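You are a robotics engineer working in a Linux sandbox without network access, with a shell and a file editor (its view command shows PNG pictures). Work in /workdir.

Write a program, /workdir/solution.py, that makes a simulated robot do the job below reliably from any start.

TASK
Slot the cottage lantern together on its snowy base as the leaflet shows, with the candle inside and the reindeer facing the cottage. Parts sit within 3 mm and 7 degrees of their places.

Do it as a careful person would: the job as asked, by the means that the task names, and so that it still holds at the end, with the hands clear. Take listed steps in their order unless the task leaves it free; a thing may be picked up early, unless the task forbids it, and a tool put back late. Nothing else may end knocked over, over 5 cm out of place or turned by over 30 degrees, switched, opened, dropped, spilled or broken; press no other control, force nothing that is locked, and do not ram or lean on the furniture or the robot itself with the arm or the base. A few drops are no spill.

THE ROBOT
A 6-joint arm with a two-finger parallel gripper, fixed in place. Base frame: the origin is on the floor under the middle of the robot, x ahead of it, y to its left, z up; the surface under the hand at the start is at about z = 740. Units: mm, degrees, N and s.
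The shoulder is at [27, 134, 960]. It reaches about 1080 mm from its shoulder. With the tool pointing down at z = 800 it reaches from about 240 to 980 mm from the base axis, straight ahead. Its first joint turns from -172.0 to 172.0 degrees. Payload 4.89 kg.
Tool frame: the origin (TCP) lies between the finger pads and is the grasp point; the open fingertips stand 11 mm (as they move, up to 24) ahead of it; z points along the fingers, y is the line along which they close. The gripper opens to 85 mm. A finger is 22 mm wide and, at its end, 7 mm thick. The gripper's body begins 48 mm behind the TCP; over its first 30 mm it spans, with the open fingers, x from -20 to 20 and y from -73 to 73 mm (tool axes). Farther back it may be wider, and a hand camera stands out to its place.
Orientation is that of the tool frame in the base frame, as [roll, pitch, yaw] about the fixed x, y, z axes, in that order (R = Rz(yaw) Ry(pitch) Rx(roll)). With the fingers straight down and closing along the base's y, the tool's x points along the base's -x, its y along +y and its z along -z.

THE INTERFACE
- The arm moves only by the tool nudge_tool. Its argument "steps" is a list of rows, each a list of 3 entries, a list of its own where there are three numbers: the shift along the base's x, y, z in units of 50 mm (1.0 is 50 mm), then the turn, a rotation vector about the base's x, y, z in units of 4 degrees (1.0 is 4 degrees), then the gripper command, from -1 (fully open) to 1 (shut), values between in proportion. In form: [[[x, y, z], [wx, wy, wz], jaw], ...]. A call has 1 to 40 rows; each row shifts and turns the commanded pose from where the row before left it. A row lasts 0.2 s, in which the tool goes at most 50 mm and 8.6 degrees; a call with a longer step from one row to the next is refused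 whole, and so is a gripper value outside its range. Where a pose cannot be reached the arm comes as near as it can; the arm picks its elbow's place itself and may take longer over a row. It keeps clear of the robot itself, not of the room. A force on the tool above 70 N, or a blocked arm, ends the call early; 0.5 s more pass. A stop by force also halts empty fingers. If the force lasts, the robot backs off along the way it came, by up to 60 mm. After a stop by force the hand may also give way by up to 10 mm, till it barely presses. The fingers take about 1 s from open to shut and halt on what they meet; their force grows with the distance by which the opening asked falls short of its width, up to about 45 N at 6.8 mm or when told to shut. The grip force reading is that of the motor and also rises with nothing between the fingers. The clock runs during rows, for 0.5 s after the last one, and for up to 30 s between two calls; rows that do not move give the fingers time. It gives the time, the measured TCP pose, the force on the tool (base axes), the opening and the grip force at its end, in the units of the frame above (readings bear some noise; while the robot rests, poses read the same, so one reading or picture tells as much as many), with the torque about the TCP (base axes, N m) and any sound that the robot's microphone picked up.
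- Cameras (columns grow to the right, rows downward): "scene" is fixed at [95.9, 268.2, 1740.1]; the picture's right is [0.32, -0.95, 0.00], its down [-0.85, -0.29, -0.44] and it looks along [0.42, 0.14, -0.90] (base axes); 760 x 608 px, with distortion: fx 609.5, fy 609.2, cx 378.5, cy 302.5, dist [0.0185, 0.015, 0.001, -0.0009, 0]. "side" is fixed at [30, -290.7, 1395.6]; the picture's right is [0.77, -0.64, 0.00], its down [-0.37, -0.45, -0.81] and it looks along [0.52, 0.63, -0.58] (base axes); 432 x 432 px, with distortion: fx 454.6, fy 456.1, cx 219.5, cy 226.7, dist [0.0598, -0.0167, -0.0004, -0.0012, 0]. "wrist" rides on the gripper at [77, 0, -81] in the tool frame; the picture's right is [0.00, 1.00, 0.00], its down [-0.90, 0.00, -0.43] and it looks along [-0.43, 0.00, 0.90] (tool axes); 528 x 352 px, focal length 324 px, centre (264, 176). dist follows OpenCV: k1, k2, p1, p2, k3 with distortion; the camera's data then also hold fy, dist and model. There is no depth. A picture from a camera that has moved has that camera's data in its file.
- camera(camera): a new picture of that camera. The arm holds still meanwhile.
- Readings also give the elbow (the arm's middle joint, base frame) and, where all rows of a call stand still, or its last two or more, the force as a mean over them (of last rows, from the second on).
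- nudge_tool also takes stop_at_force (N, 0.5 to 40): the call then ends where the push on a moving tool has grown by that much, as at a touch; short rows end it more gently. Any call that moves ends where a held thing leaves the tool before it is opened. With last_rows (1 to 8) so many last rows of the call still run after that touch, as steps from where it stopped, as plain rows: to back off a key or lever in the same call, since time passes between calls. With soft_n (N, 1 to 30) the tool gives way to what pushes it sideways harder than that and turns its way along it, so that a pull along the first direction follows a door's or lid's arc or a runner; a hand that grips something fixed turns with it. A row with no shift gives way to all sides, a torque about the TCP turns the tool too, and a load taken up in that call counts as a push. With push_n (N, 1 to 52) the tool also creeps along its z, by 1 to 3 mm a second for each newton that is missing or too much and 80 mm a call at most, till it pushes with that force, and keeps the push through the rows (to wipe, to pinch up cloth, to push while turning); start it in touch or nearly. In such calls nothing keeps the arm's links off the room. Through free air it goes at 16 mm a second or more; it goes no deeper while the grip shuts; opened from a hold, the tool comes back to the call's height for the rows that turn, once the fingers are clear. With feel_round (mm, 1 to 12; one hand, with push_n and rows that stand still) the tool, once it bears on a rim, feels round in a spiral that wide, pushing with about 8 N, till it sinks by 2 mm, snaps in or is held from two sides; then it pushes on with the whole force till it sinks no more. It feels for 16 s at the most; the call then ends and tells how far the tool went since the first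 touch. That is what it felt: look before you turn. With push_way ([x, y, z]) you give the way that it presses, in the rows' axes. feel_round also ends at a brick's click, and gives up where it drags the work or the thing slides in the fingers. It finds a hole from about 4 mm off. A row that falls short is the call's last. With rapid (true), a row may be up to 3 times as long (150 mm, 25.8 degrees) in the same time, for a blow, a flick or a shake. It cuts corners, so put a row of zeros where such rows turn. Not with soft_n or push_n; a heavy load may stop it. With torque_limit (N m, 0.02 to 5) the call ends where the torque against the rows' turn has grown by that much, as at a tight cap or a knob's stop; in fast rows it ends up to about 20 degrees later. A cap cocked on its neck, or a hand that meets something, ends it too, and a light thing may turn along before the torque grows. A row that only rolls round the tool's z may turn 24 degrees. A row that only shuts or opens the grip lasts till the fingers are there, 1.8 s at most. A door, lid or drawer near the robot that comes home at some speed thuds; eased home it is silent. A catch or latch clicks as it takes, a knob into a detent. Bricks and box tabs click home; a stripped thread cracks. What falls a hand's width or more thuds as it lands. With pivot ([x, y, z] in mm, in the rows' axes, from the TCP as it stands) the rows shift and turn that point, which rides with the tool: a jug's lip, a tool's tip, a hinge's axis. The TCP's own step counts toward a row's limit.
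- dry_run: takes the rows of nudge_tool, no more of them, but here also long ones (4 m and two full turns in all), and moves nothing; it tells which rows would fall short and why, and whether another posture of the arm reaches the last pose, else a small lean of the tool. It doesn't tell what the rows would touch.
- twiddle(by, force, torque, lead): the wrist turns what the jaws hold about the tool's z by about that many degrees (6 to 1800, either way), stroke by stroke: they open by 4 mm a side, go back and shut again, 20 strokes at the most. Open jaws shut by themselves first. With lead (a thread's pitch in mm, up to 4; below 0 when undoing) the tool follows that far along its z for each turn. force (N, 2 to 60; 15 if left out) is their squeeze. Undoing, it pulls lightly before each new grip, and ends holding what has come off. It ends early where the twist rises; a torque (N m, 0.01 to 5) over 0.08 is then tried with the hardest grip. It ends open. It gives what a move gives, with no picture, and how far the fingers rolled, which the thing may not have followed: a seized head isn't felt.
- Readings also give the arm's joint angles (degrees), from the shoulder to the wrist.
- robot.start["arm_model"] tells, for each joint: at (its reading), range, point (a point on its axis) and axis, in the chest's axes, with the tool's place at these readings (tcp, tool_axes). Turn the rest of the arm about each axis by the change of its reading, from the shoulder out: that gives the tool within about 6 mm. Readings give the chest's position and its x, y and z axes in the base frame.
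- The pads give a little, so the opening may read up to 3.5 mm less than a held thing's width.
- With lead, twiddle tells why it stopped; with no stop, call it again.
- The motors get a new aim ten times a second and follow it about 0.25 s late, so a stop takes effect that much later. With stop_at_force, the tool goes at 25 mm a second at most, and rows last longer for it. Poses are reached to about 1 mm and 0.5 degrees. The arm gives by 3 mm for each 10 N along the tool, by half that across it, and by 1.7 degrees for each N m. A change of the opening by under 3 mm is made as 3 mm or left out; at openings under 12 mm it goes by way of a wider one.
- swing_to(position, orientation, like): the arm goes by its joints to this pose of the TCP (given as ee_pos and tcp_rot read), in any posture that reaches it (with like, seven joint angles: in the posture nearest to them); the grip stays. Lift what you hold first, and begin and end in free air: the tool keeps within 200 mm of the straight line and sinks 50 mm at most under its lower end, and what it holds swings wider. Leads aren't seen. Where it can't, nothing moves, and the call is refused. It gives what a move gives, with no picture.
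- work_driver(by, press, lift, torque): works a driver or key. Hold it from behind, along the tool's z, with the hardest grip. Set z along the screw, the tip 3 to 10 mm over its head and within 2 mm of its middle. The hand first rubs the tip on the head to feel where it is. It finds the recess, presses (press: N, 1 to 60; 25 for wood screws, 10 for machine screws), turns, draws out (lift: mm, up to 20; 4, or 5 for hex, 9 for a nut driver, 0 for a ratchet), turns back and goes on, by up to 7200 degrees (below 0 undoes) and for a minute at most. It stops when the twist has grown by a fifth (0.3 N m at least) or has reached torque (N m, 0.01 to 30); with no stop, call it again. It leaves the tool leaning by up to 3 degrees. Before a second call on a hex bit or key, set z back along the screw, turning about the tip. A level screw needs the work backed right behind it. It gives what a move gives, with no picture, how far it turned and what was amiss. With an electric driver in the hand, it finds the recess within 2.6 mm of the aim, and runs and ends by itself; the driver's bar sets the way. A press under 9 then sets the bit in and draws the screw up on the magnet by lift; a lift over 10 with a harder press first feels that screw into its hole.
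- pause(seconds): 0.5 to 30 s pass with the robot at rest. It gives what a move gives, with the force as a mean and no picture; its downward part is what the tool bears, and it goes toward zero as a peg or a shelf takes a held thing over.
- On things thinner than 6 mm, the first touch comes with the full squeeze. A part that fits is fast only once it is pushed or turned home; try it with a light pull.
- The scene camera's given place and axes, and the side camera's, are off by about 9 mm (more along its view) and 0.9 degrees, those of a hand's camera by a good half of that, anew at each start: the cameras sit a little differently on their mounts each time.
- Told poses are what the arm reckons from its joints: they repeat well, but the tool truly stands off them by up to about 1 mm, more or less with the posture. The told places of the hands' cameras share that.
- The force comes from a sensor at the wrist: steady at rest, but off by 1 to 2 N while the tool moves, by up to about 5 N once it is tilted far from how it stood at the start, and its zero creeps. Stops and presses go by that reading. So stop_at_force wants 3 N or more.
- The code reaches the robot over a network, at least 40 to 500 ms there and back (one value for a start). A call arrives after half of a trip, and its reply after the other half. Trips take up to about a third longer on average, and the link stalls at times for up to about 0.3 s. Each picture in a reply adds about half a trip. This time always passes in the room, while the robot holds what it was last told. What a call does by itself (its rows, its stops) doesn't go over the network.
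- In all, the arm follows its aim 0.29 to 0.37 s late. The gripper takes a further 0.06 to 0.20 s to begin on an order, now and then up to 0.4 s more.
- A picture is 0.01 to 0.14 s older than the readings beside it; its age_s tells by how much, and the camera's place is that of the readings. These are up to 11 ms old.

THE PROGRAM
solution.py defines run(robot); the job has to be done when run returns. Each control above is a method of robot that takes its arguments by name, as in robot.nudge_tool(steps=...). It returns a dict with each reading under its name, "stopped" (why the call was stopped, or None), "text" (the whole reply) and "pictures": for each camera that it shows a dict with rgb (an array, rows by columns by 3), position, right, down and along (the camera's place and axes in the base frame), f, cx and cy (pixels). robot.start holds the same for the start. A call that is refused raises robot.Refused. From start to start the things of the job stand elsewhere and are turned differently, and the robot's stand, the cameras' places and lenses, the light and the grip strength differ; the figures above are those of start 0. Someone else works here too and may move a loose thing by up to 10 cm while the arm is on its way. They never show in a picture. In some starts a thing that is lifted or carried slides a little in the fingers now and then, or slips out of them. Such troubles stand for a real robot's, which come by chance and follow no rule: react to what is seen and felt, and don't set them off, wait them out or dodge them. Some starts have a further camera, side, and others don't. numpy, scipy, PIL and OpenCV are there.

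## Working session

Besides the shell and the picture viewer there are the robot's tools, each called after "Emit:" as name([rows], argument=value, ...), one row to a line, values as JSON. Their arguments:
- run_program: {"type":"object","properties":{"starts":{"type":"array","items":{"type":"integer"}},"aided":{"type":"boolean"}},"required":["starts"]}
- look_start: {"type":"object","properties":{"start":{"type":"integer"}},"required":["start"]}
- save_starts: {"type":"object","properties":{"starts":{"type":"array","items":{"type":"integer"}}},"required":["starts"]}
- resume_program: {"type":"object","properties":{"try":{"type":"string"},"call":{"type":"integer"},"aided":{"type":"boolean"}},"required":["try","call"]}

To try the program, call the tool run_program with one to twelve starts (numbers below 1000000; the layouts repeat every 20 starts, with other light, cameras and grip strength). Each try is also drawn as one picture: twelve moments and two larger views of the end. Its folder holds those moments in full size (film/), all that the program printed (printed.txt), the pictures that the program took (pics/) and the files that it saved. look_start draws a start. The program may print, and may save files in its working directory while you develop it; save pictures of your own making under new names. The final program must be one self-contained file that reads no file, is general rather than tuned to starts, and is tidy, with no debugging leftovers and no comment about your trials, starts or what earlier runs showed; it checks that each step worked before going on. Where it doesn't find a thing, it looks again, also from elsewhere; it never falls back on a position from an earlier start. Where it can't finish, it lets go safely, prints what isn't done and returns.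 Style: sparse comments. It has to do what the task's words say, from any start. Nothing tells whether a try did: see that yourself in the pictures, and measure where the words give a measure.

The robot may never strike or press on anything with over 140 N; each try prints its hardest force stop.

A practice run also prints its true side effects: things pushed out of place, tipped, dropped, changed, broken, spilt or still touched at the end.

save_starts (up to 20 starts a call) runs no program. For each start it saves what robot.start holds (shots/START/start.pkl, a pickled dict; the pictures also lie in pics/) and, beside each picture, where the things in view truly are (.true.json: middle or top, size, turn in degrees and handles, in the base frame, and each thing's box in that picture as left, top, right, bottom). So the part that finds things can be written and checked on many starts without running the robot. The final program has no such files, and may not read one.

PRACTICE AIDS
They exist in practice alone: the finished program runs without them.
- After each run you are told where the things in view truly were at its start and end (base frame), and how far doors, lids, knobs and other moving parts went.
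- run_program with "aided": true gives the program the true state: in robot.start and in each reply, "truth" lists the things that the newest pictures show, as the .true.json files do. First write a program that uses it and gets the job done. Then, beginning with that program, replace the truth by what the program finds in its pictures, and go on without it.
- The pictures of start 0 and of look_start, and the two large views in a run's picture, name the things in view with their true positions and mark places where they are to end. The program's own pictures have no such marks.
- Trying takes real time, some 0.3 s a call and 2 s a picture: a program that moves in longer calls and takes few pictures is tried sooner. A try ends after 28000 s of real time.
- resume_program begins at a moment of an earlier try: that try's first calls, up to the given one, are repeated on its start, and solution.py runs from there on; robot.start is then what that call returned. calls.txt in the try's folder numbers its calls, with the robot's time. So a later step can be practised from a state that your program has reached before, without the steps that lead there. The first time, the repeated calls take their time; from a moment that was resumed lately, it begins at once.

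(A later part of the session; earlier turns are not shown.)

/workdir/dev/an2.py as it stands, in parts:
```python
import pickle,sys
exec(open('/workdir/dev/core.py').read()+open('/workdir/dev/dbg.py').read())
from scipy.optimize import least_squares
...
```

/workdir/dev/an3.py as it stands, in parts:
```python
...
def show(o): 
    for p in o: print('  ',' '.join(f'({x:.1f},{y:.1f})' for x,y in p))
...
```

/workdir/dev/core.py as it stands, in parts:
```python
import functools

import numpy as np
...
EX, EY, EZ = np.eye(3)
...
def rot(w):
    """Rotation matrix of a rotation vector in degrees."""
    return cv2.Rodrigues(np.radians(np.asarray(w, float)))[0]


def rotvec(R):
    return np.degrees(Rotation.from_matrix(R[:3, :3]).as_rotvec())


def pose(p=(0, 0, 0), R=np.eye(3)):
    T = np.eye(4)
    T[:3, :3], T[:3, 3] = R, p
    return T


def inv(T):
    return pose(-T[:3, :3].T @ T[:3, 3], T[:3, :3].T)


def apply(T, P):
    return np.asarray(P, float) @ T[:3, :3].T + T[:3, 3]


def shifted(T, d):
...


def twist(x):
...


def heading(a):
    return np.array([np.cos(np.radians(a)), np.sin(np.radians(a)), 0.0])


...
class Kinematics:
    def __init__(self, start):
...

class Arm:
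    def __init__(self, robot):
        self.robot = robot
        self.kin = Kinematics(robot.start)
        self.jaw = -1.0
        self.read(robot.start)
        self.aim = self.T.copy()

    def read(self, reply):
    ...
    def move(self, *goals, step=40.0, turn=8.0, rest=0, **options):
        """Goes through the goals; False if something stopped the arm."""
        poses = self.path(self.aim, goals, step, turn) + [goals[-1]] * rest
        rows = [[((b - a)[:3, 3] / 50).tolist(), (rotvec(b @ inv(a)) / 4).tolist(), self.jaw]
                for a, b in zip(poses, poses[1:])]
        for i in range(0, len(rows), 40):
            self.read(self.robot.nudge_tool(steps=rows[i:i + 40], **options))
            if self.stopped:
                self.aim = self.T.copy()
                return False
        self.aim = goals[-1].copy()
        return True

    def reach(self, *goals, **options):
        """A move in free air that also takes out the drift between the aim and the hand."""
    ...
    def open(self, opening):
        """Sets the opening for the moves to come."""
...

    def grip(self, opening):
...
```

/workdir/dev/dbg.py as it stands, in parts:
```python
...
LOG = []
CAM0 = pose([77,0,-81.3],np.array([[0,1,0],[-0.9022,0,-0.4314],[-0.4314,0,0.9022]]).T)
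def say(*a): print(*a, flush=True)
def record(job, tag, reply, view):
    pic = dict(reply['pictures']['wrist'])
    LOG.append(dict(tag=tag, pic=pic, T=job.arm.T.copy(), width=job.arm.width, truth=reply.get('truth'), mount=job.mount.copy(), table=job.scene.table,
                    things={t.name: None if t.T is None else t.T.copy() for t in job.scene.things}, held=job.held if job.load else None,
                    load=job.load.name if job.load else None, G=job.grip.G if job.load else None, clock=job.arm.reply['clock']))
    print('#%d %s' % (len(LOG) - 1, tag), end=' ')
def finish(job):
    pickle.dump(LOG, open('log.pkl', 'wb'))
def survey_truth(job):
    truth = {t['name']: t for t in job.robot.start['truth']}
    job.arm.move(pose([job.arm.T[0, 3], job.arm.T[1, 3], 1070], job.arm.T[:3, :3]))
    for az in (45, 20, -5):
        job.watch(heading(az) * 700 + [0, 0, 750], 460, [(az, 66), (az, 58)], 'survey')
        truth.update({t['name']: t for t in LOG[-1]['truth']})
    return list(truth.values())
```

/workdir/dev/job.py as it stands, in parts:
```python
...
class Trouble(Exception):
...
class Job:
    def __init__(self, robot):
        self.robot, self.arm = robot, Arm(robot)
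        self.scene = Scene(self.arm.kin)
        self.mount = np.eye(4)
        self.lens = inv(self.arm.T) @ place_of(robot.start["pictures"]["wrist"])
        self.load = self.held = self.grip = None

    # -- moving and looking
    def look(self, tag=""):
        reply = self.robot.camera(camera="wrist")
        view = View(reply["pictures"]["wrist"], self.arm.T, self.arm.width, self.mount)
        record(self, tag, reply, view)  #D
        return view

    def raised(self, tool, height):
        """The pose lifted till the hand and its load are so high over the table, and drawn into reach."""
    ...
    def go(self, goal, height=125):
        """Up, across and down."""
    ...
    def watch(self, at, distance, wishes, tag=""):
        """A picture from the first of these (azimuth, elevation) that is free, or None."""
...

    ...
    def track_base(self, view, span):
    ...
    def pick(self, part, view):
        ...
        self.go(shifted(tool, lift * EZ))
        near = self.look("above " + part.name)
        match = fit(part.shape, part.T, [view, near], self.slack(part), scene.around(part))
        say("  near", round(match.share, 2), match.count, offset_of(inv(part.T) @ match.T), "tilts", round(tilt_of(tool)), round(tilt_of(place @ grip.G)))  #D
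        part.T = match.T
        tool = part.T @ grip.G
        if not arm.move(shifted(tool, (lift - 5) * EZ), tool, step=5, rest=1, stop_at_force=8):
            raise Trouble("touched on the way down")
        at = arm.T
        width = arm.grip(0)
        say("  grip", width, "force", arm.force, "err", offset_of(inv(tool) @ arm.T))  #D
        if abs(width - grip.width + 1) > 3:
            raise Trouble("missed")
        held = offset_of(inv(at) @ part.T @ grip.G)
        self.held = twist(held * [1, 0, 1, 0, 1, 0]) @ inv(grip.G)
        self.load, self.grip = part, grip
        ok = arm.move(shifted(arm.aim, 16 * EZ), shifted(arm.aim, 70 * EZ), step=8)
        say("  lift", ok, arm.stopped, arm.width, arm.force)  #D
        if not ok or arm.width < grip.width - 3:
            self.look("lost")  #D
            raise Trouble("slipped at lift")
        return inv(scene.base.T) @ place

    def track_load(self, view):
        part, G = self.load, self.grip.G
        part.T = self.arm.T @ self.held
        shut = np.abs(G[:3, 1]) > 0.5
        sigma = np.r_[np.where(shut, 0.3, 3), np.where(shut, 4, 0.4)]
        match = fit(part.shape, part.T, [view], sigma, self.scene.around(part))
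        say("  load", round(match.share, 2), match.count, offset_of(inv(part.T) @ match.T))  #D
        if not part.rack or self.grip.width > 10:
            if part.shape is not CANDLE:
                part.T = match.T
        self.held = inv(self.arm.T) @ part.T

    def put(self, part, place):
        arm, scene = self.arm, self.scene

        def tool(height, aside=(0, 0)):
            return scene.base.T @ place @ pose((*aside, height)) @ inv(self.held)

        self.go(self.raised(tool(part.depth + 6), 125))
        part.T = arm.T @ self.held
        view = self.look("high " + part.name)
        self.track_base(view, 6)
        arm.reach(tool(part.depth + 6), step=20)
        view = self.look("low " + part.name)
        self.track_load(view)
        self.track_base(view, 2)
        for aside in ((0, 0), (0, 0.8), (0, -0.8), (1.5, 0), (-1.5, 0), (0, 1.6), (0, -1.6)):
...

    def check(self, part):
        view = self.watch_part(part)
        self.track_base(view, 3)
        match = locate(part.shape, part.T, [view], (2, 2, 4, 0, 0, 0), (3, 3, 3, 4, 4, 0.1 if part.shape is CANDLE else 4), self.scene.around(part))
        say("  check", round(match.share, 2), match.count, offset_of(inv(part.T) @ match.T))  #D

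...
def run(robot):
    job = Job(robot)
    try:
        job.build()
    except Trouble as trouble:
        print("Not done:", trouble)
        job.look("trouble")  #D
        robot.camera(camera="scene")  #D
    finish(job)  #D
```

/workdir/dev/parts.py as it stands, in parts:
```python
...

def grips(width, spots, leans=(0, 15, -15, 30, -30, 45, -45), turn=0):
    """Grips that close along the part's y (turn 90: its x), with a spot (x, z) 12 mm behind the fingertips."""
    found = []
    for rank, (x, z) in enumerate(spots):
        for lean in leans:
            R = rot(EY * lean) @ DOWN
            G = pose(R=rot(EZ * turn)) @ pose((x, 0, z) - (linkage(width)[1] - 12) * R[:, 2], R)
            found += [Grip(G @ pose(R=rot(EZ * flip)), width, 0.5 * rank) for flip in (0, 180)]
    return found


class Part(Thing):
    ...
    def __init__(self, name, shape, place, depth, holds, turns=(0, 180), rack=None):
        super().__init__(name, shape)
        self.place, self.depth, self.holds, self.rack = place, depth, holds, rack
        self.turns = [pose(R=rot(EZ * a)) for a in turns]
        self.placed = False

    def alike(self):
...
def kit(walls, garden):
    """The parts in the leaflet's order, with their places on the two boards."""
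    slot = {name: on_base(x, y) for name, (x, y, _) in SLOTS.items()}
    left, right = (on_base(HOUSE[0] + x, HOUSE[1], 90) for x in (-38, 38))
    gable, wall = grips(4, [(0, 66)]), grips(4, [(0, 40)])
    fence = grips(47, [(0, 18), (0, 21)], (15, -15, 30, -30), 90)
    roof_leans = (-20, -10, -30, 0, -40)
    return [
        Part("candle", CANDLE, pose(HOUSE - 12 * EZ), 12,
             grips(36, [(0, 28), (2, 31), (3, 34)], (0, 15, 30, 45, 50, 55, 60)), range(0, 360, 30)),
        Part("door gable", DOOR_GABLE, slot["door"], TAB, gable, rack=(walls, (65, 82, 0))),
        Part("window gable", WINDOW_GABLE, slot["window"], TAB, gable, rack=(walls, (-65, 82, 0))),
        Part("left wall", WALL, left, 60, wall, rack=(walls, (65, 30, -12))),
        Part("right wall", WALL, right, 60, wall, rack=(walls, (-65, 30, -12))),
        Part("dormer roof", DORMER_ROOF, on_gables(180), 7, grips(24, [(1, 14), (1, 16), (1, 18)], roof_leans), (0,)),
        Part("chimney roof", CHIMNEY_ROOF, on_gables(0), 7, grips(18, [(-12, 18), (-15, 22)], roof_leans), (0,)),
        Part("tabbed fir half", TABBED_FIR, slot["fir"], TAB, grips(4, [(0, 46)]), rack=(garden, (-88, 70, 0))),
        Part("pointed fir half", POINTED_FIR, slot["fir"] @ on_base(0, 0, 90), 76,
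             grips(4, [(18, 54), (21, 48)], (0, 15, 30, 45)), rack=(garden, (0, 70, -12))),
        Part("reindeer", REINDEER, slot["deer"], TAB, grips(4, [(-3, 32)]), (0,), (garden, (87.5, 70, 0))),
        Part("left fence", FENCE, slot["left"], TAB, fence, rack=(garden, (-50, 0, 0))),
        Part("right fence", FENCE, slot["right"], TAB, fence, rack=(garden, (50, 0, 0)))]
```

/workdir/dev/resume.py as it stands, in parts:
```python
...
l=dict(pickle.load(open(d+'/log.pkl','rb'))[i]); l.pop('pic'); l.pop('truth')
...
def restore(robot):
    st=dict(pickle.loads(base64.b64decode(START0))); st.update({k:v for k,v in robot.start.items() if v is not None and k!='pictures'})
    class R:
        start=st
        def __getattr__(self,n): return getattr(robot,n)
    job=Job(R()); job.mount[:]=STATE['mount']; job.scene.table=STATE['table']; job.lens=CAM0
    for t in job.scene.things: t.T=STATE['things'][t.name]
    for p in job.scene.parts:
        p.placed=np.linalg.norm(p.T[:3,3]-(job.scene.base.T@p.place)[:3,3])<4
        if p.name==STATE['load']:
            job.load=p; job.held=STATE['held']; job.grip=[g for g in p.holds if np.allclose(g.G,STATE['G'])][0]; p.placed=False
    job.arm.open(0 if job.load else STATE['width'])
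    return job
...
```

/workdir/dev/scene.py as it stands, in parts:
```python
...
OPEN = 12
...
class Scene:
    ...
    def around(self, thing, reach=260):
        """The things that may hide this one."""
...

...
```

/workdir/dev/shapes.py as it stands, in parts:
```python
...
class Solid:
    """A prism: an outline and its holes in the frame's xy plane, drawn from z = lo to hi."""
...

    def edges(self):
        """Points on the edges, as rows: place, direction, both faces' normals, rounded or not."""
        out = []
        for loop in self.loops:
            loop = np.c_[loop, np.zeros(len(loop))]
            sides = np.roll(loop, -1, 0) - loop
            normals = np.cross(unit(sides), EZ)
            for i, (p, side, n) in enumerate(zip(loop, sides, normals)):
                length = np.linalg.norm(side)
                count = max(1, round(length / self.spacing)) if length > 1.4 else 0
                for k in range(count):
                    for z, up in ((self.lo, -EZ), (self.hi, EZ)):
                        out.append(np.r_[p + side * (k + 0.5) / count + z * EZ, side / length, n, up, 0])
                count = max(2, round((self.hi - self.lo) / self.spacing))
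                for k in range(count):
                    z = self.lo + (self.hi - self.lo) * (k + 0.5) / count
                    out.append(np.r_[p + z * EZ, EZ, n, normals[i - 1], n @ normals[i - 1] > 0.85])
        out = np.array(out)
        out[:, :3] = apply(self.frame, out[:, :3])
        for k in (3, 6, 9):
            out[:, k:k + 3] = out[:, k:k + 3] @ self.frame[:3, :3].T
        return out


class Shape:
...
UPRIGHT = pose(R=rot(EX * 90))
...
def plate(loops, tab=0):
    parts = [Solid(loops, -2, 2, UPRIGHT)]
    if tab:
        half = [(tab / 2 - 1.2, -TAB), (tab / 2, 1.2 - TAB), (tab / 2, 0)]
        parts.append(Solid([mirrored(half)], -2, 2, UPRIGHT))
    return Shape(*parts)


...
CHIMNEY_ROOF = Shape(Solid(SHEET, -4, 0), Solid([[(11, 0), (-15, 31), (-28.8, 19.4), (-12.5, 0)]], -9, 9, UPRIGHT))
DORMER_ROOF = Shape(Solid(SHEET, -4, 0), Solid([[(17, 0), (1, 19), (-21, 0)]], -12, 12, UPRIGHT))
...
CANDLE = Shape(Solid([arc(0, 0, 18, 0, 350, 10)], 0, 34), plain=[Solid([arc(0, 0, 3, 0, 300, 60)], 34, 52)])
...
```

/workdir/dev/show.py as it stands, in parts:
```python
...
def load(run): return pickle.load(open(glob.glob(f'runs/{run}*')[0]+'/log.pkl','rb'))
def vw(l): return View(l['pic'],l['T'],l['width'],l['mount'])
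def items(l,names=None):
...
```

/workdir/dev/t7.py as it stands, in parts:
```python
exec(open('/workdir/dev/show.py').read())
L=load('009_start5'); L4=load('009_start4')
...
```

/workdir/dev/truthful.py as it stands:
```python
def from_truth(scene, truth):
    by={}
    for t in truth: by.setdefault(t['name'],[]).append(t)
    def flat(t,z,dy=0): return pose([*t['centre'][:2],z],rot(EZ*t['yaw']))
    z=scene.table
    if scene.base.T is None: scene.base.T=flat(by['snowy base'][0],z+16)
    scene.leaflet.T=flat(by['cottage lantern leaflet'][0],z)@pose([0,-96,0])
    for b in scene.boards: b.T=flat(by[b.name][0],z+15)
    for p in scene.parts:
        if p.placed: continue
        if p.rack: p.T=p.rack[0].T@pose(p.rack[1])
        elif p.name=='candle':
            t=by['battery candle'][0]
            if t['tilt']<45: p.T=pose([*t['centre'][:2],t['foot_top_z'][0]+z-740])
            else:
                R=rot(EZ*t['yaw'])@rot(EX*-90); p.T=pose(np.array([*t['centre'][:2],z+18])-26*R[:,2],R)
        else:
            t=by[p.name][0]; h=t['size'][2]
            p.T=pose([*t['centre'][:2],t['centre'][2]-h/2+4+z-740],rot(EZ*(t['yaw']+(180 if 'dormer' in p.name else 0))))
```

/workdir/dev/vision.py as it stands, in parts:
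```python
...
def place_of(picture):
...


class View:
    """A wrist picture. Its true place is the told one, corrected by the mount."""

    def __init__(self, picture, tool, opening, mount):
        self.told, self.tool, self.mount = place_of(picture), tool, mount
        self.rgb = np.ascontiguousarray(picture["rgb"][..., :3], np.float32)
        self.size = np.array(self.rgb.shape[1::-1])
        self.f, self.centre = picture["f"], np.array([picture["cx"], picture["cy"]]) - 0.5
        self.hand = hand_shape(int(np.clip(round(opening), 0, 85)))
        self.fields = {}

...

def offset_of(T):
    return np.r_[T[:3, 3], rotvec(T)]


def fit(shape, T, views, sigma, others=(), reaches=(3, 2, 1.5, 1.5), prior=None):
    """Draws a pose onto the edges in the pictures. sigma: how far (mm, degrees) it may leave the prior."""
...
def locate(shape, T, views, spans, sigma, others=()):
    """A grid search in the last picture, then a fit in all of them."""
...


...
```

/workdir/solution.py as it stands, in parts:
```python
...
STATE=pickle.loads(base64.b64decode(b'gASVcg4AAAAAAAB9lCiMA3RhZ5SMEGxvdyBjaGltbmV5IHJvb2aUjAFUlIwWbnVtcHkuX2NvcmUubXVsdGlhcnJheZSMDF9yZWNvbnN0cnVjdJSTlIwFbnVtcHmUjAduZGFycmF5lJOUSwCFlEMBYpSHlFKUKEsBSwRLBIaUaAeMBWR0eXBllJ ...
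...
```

View /workdir/v/a.jpg

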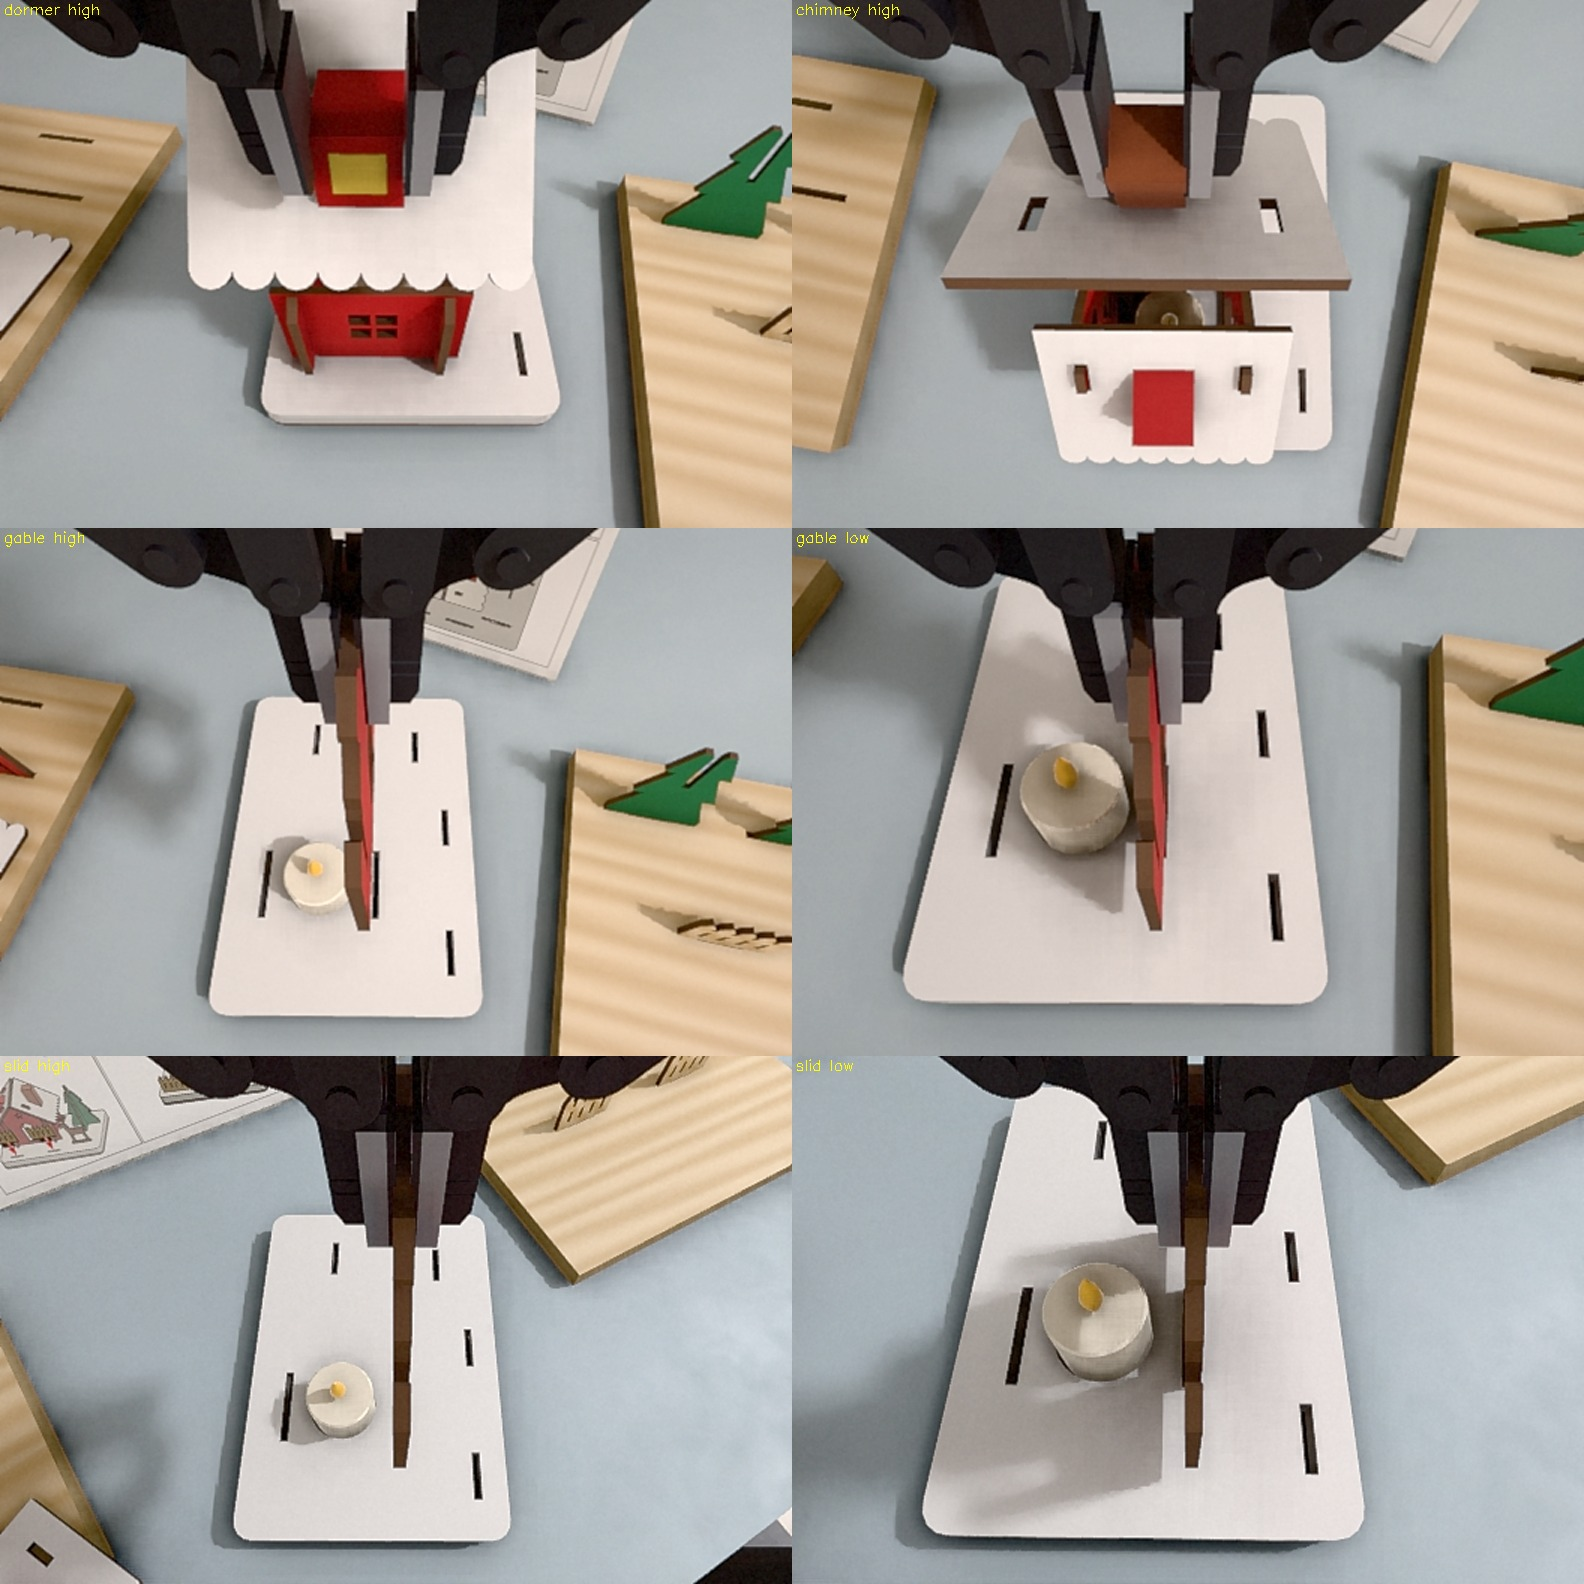

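```bash
cd /workdir && python3 - <<'EOF'
s=open('dev/core.py').read()
s=s.replace('''            if self.stopped:
                self.aim = self.T.copy()
                return False
''','''            if self.stopped:
                self.aim = nearest_on(poses[i:i + 41], self.T)
                return False
''')
s=s.replace('''class Arm:''','''def nearest_on(poses, T):
    """Where the aim rests after a stop: on its path, unless the hand is far from that."""
    between = [pose(a[:3, 3] + k * (b - a)[:3, 3], b[:3, :3]) for a, b in zip(poses, poses[1:]) for k in np.arange(0, 1.1, 0.1)]
    best = min(between, key=lambda S: np.linalg.norm((S - T)[:3, 3]))
    return best if np.abs(offset_of(inv(best) @ T)).max() < 1.5 else T.copy()


class Arm:''')
s=s.replace('''def heading(a):''','''def offset_of(T):
    return np.r_[T[:3, 3], rotvec(T)]


def heading(a):''')
s=s.replace("import functools\n","import copy\nimport functools\n")
open('dev/core.py','w').write(s)

s=open('dev/vision.py').read()
s=s.replace('''def offset_of(T):
    return np.r_[T[:3, 3], rotvec(T)]


''','')
s=s.replace('''    def __init__(self, picture, tool, opening, mount):
        self.told, self.tool, self.mount = place_of(picture), tool, mount
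''','''    def __init__(self, picture, lens, opening, mount):
        self.told, self.mount = place_of(picture), mount
        self.tool = self.told @ inv(lens)
''')
open('dev/vision.py','w').write(s)

s=open('dev/shapes.py').read()
s=s.replace('''    def edges(self):
        """Points on the edges''','''    def moved(self, T):
        solid = copy.copy(self)
        solid.frame = T @ self.frame
        return solid

    def edges(self):
        """Points on the edges''')
s=s.replace("parts = [Solid(loops, -2, 2, UPRIGHT)]","parts = [Solid(loops, -2, 2, UPRIGHT, spacing=1.8)]")
open('dev/shapes.py','w').write(s)

s=open('dev/parts.py').read()
s=s.replace('''def grips(width, spots, leans=(0, 15, -15, 30, -30, 45, -45), turn=0):''','''def grips(width, spots, leans=(0, 15, -15, 30, -30, 45, -45), turn=0, flipped=0):''')
s=s.replace("width, 0.5 * rank) for flip in (0, 180)]","width, 0.5 * rank + cost) for flip, cost in ((0, 0), (180, flipped))]")
s=s.replace('''    roof_leans = (-20, -10, -30, 0, -40)
''','''    dormer = grips(24, [(1, 14), (1, 16), (1, 18)], (-20, -10, -30, 0, -40), flipped=30)
    chimney = grips(18, [(-12, 18), (-15, 22)], (-20, -10, -30, 0, -40), flipped=30)
''')
s=s.replace("grips(24, [(1, 14), (1, 16), (1, 18)], roof_leans)","dormer").replace("grips(18, [(-12, 18), (-15, 22)], roof_leans)","chimney")
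s=s.replace("        self.placed = False\n","        self.is_roof = shape in (DORMER_ROOF, CHIMNEY_ROOF)\n        self.placed = False\n")
open('dev/parts.py','w').write(s)

s=open('dev/job.py').read()
s=s.replace('''        self.lens = inv(self.arm.T) @ place_of(robot.start["pictures"]["wrist"])
''','''        self.lens = inv(self.arm.T) @ place_of(robot.start["pictures"]["wrist"])
        self.pictures = 1
''')
s=s.replace('''        view = View(reply["pictures"]["wrist"], self.arm.T, self.arm.width, self.mount)
''','''        picture = reply["pictures"]["wrist"]
        self.pictures += 1
        self.lens = self.lens @ twist(offset_of(inv(self.arm.T @ self.lens) @ place_of(picture)) / self.pictures)
        view = View(picture, self.lens, self.arm.width, self.mount)
''')
i=s.index("        at = arm.T\n"); j=s.index("    def check(self")
s=s[:i]+'''        width = arm.grip(0)
        say("  grip", width, "force", arm.force, "err", offset_of(inv(tool) @ arm.T))  #D
        if abs(width - grip.width + 1) > 3:
            raise Trouble("missed")
        self.held = twist(offset_of(inv(arm.T) @ part.T @ grip.G) * [1, 0, 1, 0, 1, 0]) @ inv(grip.G)
        self.load, self.grip = part, grip
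        self.look("gripped " + part.name)  #D
        ok = arm.move(shifted(arm.aim, 16 * EZ), shifted(arm.aim, 70 * EZ), step=8)
        say("  lift", ok, arm.stopped, arm.width, arm.force)  #D
        if not ok or arm.width < grip.width - 3:
            raise Trouble("slipped at lift")
        return inv(scene.base.T) @ place

    def track_load(self, view, search=True):
        part = self.load
        prior = view.tool @ self.held
        part.T = prior
        shut = np.abs(self.grip.G[:3, 1]) > 0.5
        others = self.scene.around(part)
        if self.grip.width < 10:
            down = -prior[2, :3]
            starts = [prior @ pose(down * d) for d in np.arange(-1, 14, 1.0)]
            best = max((fit(part.shape, T, [view], (0.3, 0.3, 0.5, 0.3, 0.2, 0.3), others, (2, 1.5)) for T in starts), key=lambda m: m.share)
            say("  load", round(best.share, 2), best.count, offset_of(inv(prior) @ best.T))  #D
            if np.linalg.norm(offset_of(inv(prior) @ best.T)[:3]) > 2.5:
                part.T = best.T
        else:
            sigma = np.r_[np.where(shut, 0.4, 6), np.where(shut, 8, 0.5)]
            spans = np.r_[np.where(shut, 0, 8), np.where(shut, 8, 0)] * search
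            match = locate(part.shape, prior, [view], spans, sigma, others)
            say("  load", round(match.share, 2), match.count, offset_of(inv(prior) @ match.T))  #D
            if part.shape is not CANDLE or np.linalg.norm(offset_of(inv(prior) @ match.T)) > 3:
                part.T = match.T
        self.held = inv(view.tool) @ part.T

    def aim_at(self, T):
        return T @ inv(self.held)

    def put(self, part, place):
        arm, scene = self.arm, self.scene
        high = pose((-15, 0, 70)) if part.is_roof else pose((0, 0, part.depth + 6))
        self.go(self.raised(self.aim_at(scene.base.T @ place @ high), 115))
        view = self.look("high " + part.name)
        self.track_load(view)
        self.track_base(view, 6)
        if not (self.seat_roof(part, place, view) if part.is_roof else self.seat(part, place)):
            raise Trouble("did not go in")
        arm.grip(self.grip.width + OPEN)
        self.load, part.T, part.placed = None, scene.base.T @ place, True
        arm.move(shifted(arm.aim, 50 * EZ), step=10)

    def seat(self, part, place):
        arm, scene = self.arm, self.scene

        def tool(height, aside=(0, 0)):
            return self.aim_at(scene.base.T @ place @ pose((*aside, height)))

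        arm.reach(tool(part.depth + 8), step=20)
        view = self.look("low " + part.name)
        self.track_load(view)
        self.track_base(view, 2)
        for aside in ((0, 0), (0, 0.8), (0, -0.8), (1.5, 0), (-1.5, 0), (0, 1.6), (0, -1.6)):
            arm.reach(tool(part.depth + 4, aside), step=10)
            e0 = offset_of(inv(scene.base.T @ place) @ arm.T @ self.held)  #D
            if part.depth < 20 or arm.move(tool(8, aside), step=2.5, stop_at_force=4):
                arm.move(tool(-3, aside), step=1, stop_at_force=5)
            left = offset_of(inv(scene.base.T @ place) @ arm.T @ self.held)
            say("  seat", aside, e0, "->", left, "F", arm.force, (arm.stopped or "")[:20])  #D
            if left[2] < 7.5:
                return True
            self.look("blocked " + part.name)  #D
            arm.move(shifted(arm.aim, EZ * (part.depth + 4 - left[2])), step=5)
        return False

    def seat_roof(self, part, place, view):
        """The slots leave half a millimetre along the ridge, so the roof is steered by the gables' tabs."""
        arm, scene = self.arm, self.scene
        gables = [p for p in scene.parts if "gable" in p.name]
        slots = np.array([-16, 0, -4])
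        for bias in (0, 0.3, -0.3, 0, 0.6, -0.6):
            seat, shifts = scene.base.T @ place, []
            for gable in gables:
                match = fit(gable.shape, gable.T, [view], (0.4, 0.4, 0.2, 1.5, 0.2, 1), scene.around(gable))
                gable.T = match.T
                tab = max(apply(gable.T, [(23.6, 0, 82.9), (-23.6, 0, 82.9)]), key=lambda p: p @ seat[:3, 0])
                shifts.append(apply(inv(seat), tab) - [-16, 0, 3])
                say("  tab", round(match.share, 2), match.count, np.round(shifts[-1], 2).tolist())  #D
            seat = seat @ pose(np.mean(shifts, axis=0) * [1, 1, 0])
            pair = Shape(*(s.moved(inv(seat) @ g.T) for g in gables for s in g.shape.solids))
            others = [(p.shape, p.T) for p in scene.parts if p.placed and p not in gables]
            hover = shifted(seat @ pose((-0.8, bias, 7)), 5 * EZ)
            arm.reach(self.aim_at(seat @ pose((-3, 0, 25))), self.aim_at(hover), step=15)
            roll = 0
            for k in range(8):
                view = self.look("low " + part.name)
                self.track_load(view, False)
                seen = fit(pair, seat, [view], (0.3, 1, 0.3, 0.05, 0.05, 0.05), others + [(part.shape, part.T)])
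                miss = apply(inv(seen.T) @ part.T, slots) - apply(inv(seat) @ hover, slots)
                say("  miss", round(seen.share, 2), seen.count, np.round(offset_of(inv(seat) @ seen.T)[:3], 2).tolist(), np.round(miss, 2).tolist(), roll)  #D
                if abs(miss[1]) < 0.17 and abs(miss[0]) < 1 or k == 7:
                    break
                lever = apply(inv(self.held), [0, 0, 0])[2] + 4
                turn = -np.degrees(miss[1] / lever)
                if abs(miss[0]) < 1 and abs(roll + turn) < 1.3:
                    roll += turn
                    arm.move(pose(arm.aim[:3, 3], rot(seat[:3, 0] * turn) @ arm.aim[:3, :3]), rest=1)
                else:
                    shift = -seat[:3, :3] @ (miss - [0, np.radians(roll) * lever, 0])
                    arm.move(pose(arm.aim[:3, 3] + shift, rot(-seat[:3, 0] * roll) @ arm.aim[:3, :3]), rest=1)
                    roll = 0
            entered = shifted(arm.aim, -7.5 * EZ)
            arm.move(entered, shifted(entered, -7 * seat[:3, 2]), step=0.8, stop_at_force=4)
            left = offset_of(inv(seat) @ arm.T @ self.held)
            say("  seat", bias, left, "F", arm.force, (arm.stopped or "")[:20])  #D
            if left[2] < 3:
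                return True
            arm.move(shifted(arm.aim, 5 * EZ), step=2)
            arm.reach(self.aim_at(seat @ pose((-5, 0, 50))), step=15)
            view = self.look("high " + part.name)
            self.track_load(view)
            self.track_base(view, 2)
        return False

'''+s[j:]
s=s.replace('''        job.look("trouble")  #D
''','''        job.arm.read(robot.pause(seconds=1))  #D
        job.look("trouble")  #D
''')
s=s.replace('''        robot.camera(camera="scene")  #D
    finish(job)  #D
''','''        LOG[-1]["truth2"] = robot.camera(camera="scene").get("truth")  #D
    finally:  #D
        finish(job)  #D
''')
open('dev/job.py','w').write(s)

s=open('dev/dbg.py').read()
s=s.replace("T=job.arm.T.copy(), width","T=view.tool.copy(), lens=job.lens.copy(), armT=job.arm.T.copy(), width")
s=s.replace('''    pickle.dump(LOG, open('log.pkl', 'wb'))''','''    pickle.dump(LOG, open('log.pkl', 'wb'))
    print('\\n' * 1 + ' ' * 2500 + 'placed', sum(p.placed for p in job.scene.parts))''')
s=s.replace("for az in (45, 20, -5):","for az in (52, 31, 10, -11):").replace("heading(az) * 700","heading(az) * 760")
s=s.replace('''    return list(truth.values())''','''    if len(truth) < 14:
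        job.watch(heading(20) * 800 + [0, 0, 850], 460, [(20, 40)], 'survey')
        truth.update({t['name']: t for t in LOG[-1]['truth']})
    return list(truth.values())''')
open('dev/dbg.py','w').write(s)
s=open('dev/truthful.py').read()
s=s.replace("    scene.leaflet.T=","    if 'cottage lantern leaflet' in by: scene.leaflet.T=")
open('dev/truthful.py','w').write(s)
s=open('dev/show.py').read()
s=s.replace("View(l['pic'],l['T'],","View(l['pic'],l.get('lens',CAM0),")
open('dev/show.py','w').write(s)
s=open('dev/resume.py').read()
s=s.replace("job.lens=CAM0","job.lens=STATE.get('lens',CAM0); job.pictures=30")
open('dev/resume.py','w').write(s)
EOF
sed -i "s/print('\\\\n' \* 1 + ' ' \* 2500 + 'placed'/print('\\\\n' + ' ' * 2500 + 'placed'/" dev/dbg.py; bash dev/build.sh
```

```text
1032 ../solution.py
```

Emit:
run_program(starts=[4,5,6,1], aided=true)

```text
start 4: the program ran to its end; ended at 283 s after 124 calls; force stops 0; side effects: none; picture: runs/011_start4/film.png
truly, at the start (base frame, mm): snowy base middle [435.0, 373.0, 748.0], turned -30.0 degrees; battery candle middle [363.0, 55.0, 766.0], turned 172.0 degrees; door gable middle [574.0, 641.0, 796.0], turned -82.0 degrees; window gable middle [556.0, 770.0, 796.0], turned -82.0 degrees; side wall middle [504.0, 763.0, 772.0], turned -82.0 degrees; side wall middle [522.0, 634.0, 772.0], turned -82.0 degrees; dormer roof middle [396.0, 730.0, 766.0], turned -91.0 degrees; chimney roof middle [395.0, 591.0, 772.0], turned -150.0 degrees; tabbed fir half middle [595.0, 181.0, 787.0], turned -91.0 degrees; pointed fir half middle [594.0, 93.0, 789.0], turned -91.0 degrees; reindeer middle [592.0, 8.0, 783.0], turned -91.0 degrees; picket fence middle [525.0, 145.0, 764.0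], turned -91.0 degrees; picket fence middle [523.0, 45.0, 764.0], turned -91.0 degrees; garden board middle [524.0, 95.0, 747.0], turned -91.0 degrees; cottage lantern leaflet middle [765.0, 341.0, 873.0], turned -91.0 degrees
truly, at the end (base frame, mm): snowy base middle [435.0, 373.0, 748.0], turned -30.0 degrees; battery candle middle [417.0, 404.0, 770.0], turned 141.0 degrees; door gable middle [400.0, 377.0, 797.0], turned -30.0 degrees; window gable middle [432.0, 432.0, 797.0], turned -30.0 degrees; side wall middle [542.0, 657.0, 757.0], turned -91.0 degrees; side wall middle [383.0, 423.0, 785.0], turned 60.0 degrees; dormer roof middle [396.0, 730.0, 766.0], turned -91.0 degrees; chimney roof middle [395.0, 591.0, 772.0], turned -150.0 degrees; tabbed fir half middle [595.0, 181.0, 787.0], turned -91.0 degrees; pointed fir half middle [594.0, 93.0, 789.0], turned -91.0 degrees; reindeer middle [592.0, 8.0, 783.0], turned -91.0 degrees; picket fence middle [525.0, 145.0, 764.0], turned -91.0 degrees; picket fence middle [523.0, 45.0, 764.0], turned -91.0 degrees; wall board middle [484.0, 694.0, 747.0], turned -82.0 degrees; cottage lantern leaflet middle [765.0, 341.0, 873.0], turned -91.0 degrees
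                                                                                                                                                                                                                                                                                                                                                                                                                                                                                                                                                                                                                                                                                                                                                                                                                                                                                                                                                                                                                                                                                                                                                                                                                                                                                                                                                                                                                                                                                                                                                                                                                                                                                                                                                                                                                                                                                                                                                                                                                                                                                                                                                                                                                                                                                                                                                                                                                                                                                                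                                                                                           placed 4

start 5: the program ran to its end; ended at 518 s after 282 calls; force stops 0; side effects: none; picture: runs/011_start5/film.png
truly, at the start (base frame, mm): snowy base middle [569.0, 296.0, 748.0], turned 12.0 degrees; battery candle middle [559.0, -89.0, 781.0], turned -153.0 degrees; door gable middle [614.0, 552.0, 796.0], turned -88.0 degrees; window gable middle [609.0, 682.0, 796.0], turned -88.0 degrees; side wall middle [557.0, 680.0, 772.0], turned -88.0 degrees; side wall middle [562.0, 550.0, 772.0], turned -88.0 degrees; dormer roof middle [452.0, 664.0, 766.0], turned -7.0 degrees; chimney roof middle [490.0, 538.0, 772.0], turned -2.0 degrees; tabbed fir half middle [620.0, 118.0, 787.0], turned -90.0 degrees; pointed fir half middle [620.0, 30.0, 789.0], turned -90.0 degrees; reindeer middle [620.0, -55.0, 783.0], turned -90.0 degrees; picket fence middle [550.0, 80.0, 764.0], turned -90.0 degrees; picket fence middle [550.0, -20.0, 764.0], turned -90.0 degrees; garden board middle [550.0, 30.0, 747.0], turned -90.0 degrees
truly, at the end (base frame, mm): snowy base middle [569.0, 296.0, 748.0], turned 12.0 degrees; battery candle middle [535.0, 307.0, 770.0], turned -141.0 degrees; door gable middle [541.0, 276.0, 797.0], turned 12.0 degrees; window gable middle [528.0, 339.0, 797.0], turned 12.0 degrees; side wall middle [571.0, 315.0, 786.0], turned 102.0 degrees; side wall middle [497.0, 300.0, 785.0], turned 102.0 degrees; dormer roof middle [496.0, 300.0, 832.0], turned 12.0 degrees; chimney roof middle [576.0, 316.0, 837.0], turned 12.0 degrees; tabbed fir half middle [629.0, 337.0, 788.0], turned 12.0 degrees; pointed fir half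 middle [629.0, 337.0, 802.0], turned 102.0 degrees; reindeer middle [634.0, 271.0, 784.0], turned 12.0 degrees; picket fence middle [512.0, 227.0, 765.0], turned -168.0 degrees; picket fence middle [584.0, 242.0, 765.0], turned 12.0 degrees; garden board middle [550.0, 30.0, 747.0], turned -90.0 degrees; cottage lantern leaflet middle [859.0, 368.0, 873.0], turned -101.0 degrees
                                                                                                                                                                                                                                                                                                                                                                                                                                                                                                                                                                                                                                                                                                                                                                                                                                                                                                                                                                                                                                                                                                                                                                                                                                                                                                                                                                                                                                                                                                                                                                                                                                                                                                                                                                                                                                                                                                                                                                                                                                                                                                 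                                                                                                                                                                                                                                                                                                                                                                                                                                                                                         placed 12

start 6: the program ran to its end; ended at 220 s after 123 calls; force stops 0; side effects: none; picture: runs/011_start6/film.png
truly, at the start (base frame, mm): snowy base middle [629.0, 248.0, 748.0], turned 179.0 degrees; battery candle middle [549.0, -98.0, 781.0], turned -178.0 degrees; door gable middle [728.0, 539.0, 796.0], turned -86.0 degrees; window gable middle [720.0, 669.0, 796.0], turned -86.0 degrees; side wall middle [668.0, 665.0, 772.0], turned -86.0 degrees; side wall middle [676.0, 536.0, 772.0], turned -86.0 degrees; dormer roof middle [545.0, 694.0, 766.0], turned -69.0 degrees; chimney roof middle [551.0, 512.0, 772.0], turned 112.0 degrees; tabbed fir half middle [709.0, 93.0, 787.0], turned -84.0 degrees; pointed fir half middle [717.0, 5.0, 789.0], turned -84.0 degrees; reindeer middle [726.0, -80.0, 783.0], turned -84.0 degrees; picket fence middle [643.0, 48.0, 764.0], turned -84.0 degrees; picket fence middle [653.0, -52.0, 764.0], turned -84.0 degrees; garden board middle [648.0, -2.0, 747.0], turned -84.0 degrees
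truly, at the end (base frame, mm): snowy base middle [629.0, 248.0, 748.0], turned 179.0 degrees; battery candle middle [661.0, 230.0, 770.0], turned 33.0 degrees; door gable middle [661.0, 261.0, 797.0], turned 0.0 degrees; window gable middle [661.0, 197.0, 798.0], turned 0.0 degrees; side wall middle [668.0, 665.0, 772.0], turned -86.0 degrees; side wall middle [640.0, 502.0, 757.0], turned -78.0 degrees; dormer roof middle [546.0, 694.0, 766.0], turned -69.0 degrees; chimney roof middle [551.0, 512.0, 772.0], turned 113.0 degrees; tabbed fir half middle [709.0, 93.0, 787.0], turned -84.0 degrees; pointed fir half middle [717.0, 5.0, 789.0], turned -84.0 degrees; reindeer middle [726.0, -80.0, 783.0], turned -84.0 degrees; picket fence middle [643.0, 48.0, 764.0], turned -84.0 degrees; picket fence middle [653.0, -52.0, 764.0], turned -84.0 degrees; wall board middle [642.0, 599.0, 747.0], turned -86.0 degrees; cottage lantern leaflet middle [964.0, 339.0, 873.0], turned -88.0 degrees; garden board middle [648.0, -2.0, 747.0], turned -84.0 degrees
                                                                                                                                                                                                                                                                                                                                                                                                                                                                                                                                                                                                                                                                                                                                                                                                                                                                                                                                                                                                                                                                                                                                                                                                                                                                                                                                                                                    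                                                                                                                                                                                                                                                                                                                                                                                                                                                                                                                                                                                                                                                                                                                                                                                                                                                                                                                                                                                                                                                                                                                                                                                                       placed 3

start 1: the program ran to its end; ended at 476 s after 226 calls; force stops 0; side effects: none; picture: runs/011_start1/film.png
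truly, at the start (base frame, mm): snowy base middle [539.0, 193.0, 748.0], turned -152.0 degrees; battery candle middle [764.0, -147.0, 758.0], turned -89.0 degrees; door gable middle [682.0, 435.0, 796.0], turned -90.0 degrees; window gable middle [682.0, 565.0, 796.0], turned -90.0 degrees; side wall middle [630.0, 565.0, 772.0], turned -90.0 degrees; side wall middle [630.0, 435.0, 772.0], turned -90.0 degrees; dormer roof middle [548.0, 566.0, 766.0], turned -90.0 degrees; chimney roof middle [445.0, 425.0, 766.0], turned 118.0 degrees; tabbed fir half middle [670.0, 18.0, 787.0], turned -90.0 degrees; pointed fir half middle [670.0, -70.0, 789.0], turned -90.0 degrees; reindeer middle [670.0, -155.0, 783.0], turned -90.0 degrees; picket fence middle [600.0, -20.0, 764.0], turned -90.0 degrees; picket fence middle [600.0, -120.0, 764.0], turned -90.0 degrees; garden board middle [600.0, -70.0, 747.0], turned -90.0 degrees; cottage lantern leaflet middle [884.0, 233.0, 873.0], turned -99.0 degrees
truly, at the end (base frame, mm): snowy base middle [539.0, 193.0, 748.0], turned -152.0 degrees; battery candle middle [587.0, 198.0, 773.0], turned 17.0 degrees; door gable middle [561.0, 220.0, 797.0], turned 28.0 degrees; window gable middle [591.0, 164.0, 797.0], turned -152.0 degrees; side wall middle [542.0, 174.0, 786.0], turned -62.0 degrees; side wall middle [609.0, 210.0, 785.0], turned -62.0 degrees; dormer roof middle [610.0, 210.0, 832.0], turned -152.0 degrees; chimney roof middle [538.0, 172.0, 837.0], turned -152.0 degrees; tabbed fir half middle [493.0, 137.0, 788.0], turned -152.0 degrees; pointed fir half middle [631.0, -106.0, 774.0], turned 96.0 degrees; reindeer middle [671.0, -155.0, 783.0], turned -90.0 degrees; picket fence middle [601.0, -20.0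, 764.0], turned -90.0 degrees; picket fence middle [601.0, -120.0, 764.0], turned -90.0 degrees; garden board middle [601.0, -70.0, 747.0], turned -90.0 degrees; cottage lantern leaflet middle [884.0, 233.0, 873.0], turned -99.0 degrees
                                                                                                                                                                                                                                                                                                                                                                                                                                                                                                                                                                                                                                                                                                                                                                                                                                                                                                                                                                                                                                                                                                                                                                                                                                                                                                                                                                                                                                                                                                                                                                                                                                                                                                                                                                                                                                                                                                                                                                                                                                                                                                                                                                                                                                                  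                                                                                                                                                                                                                                                                                                                                         placed 8
```

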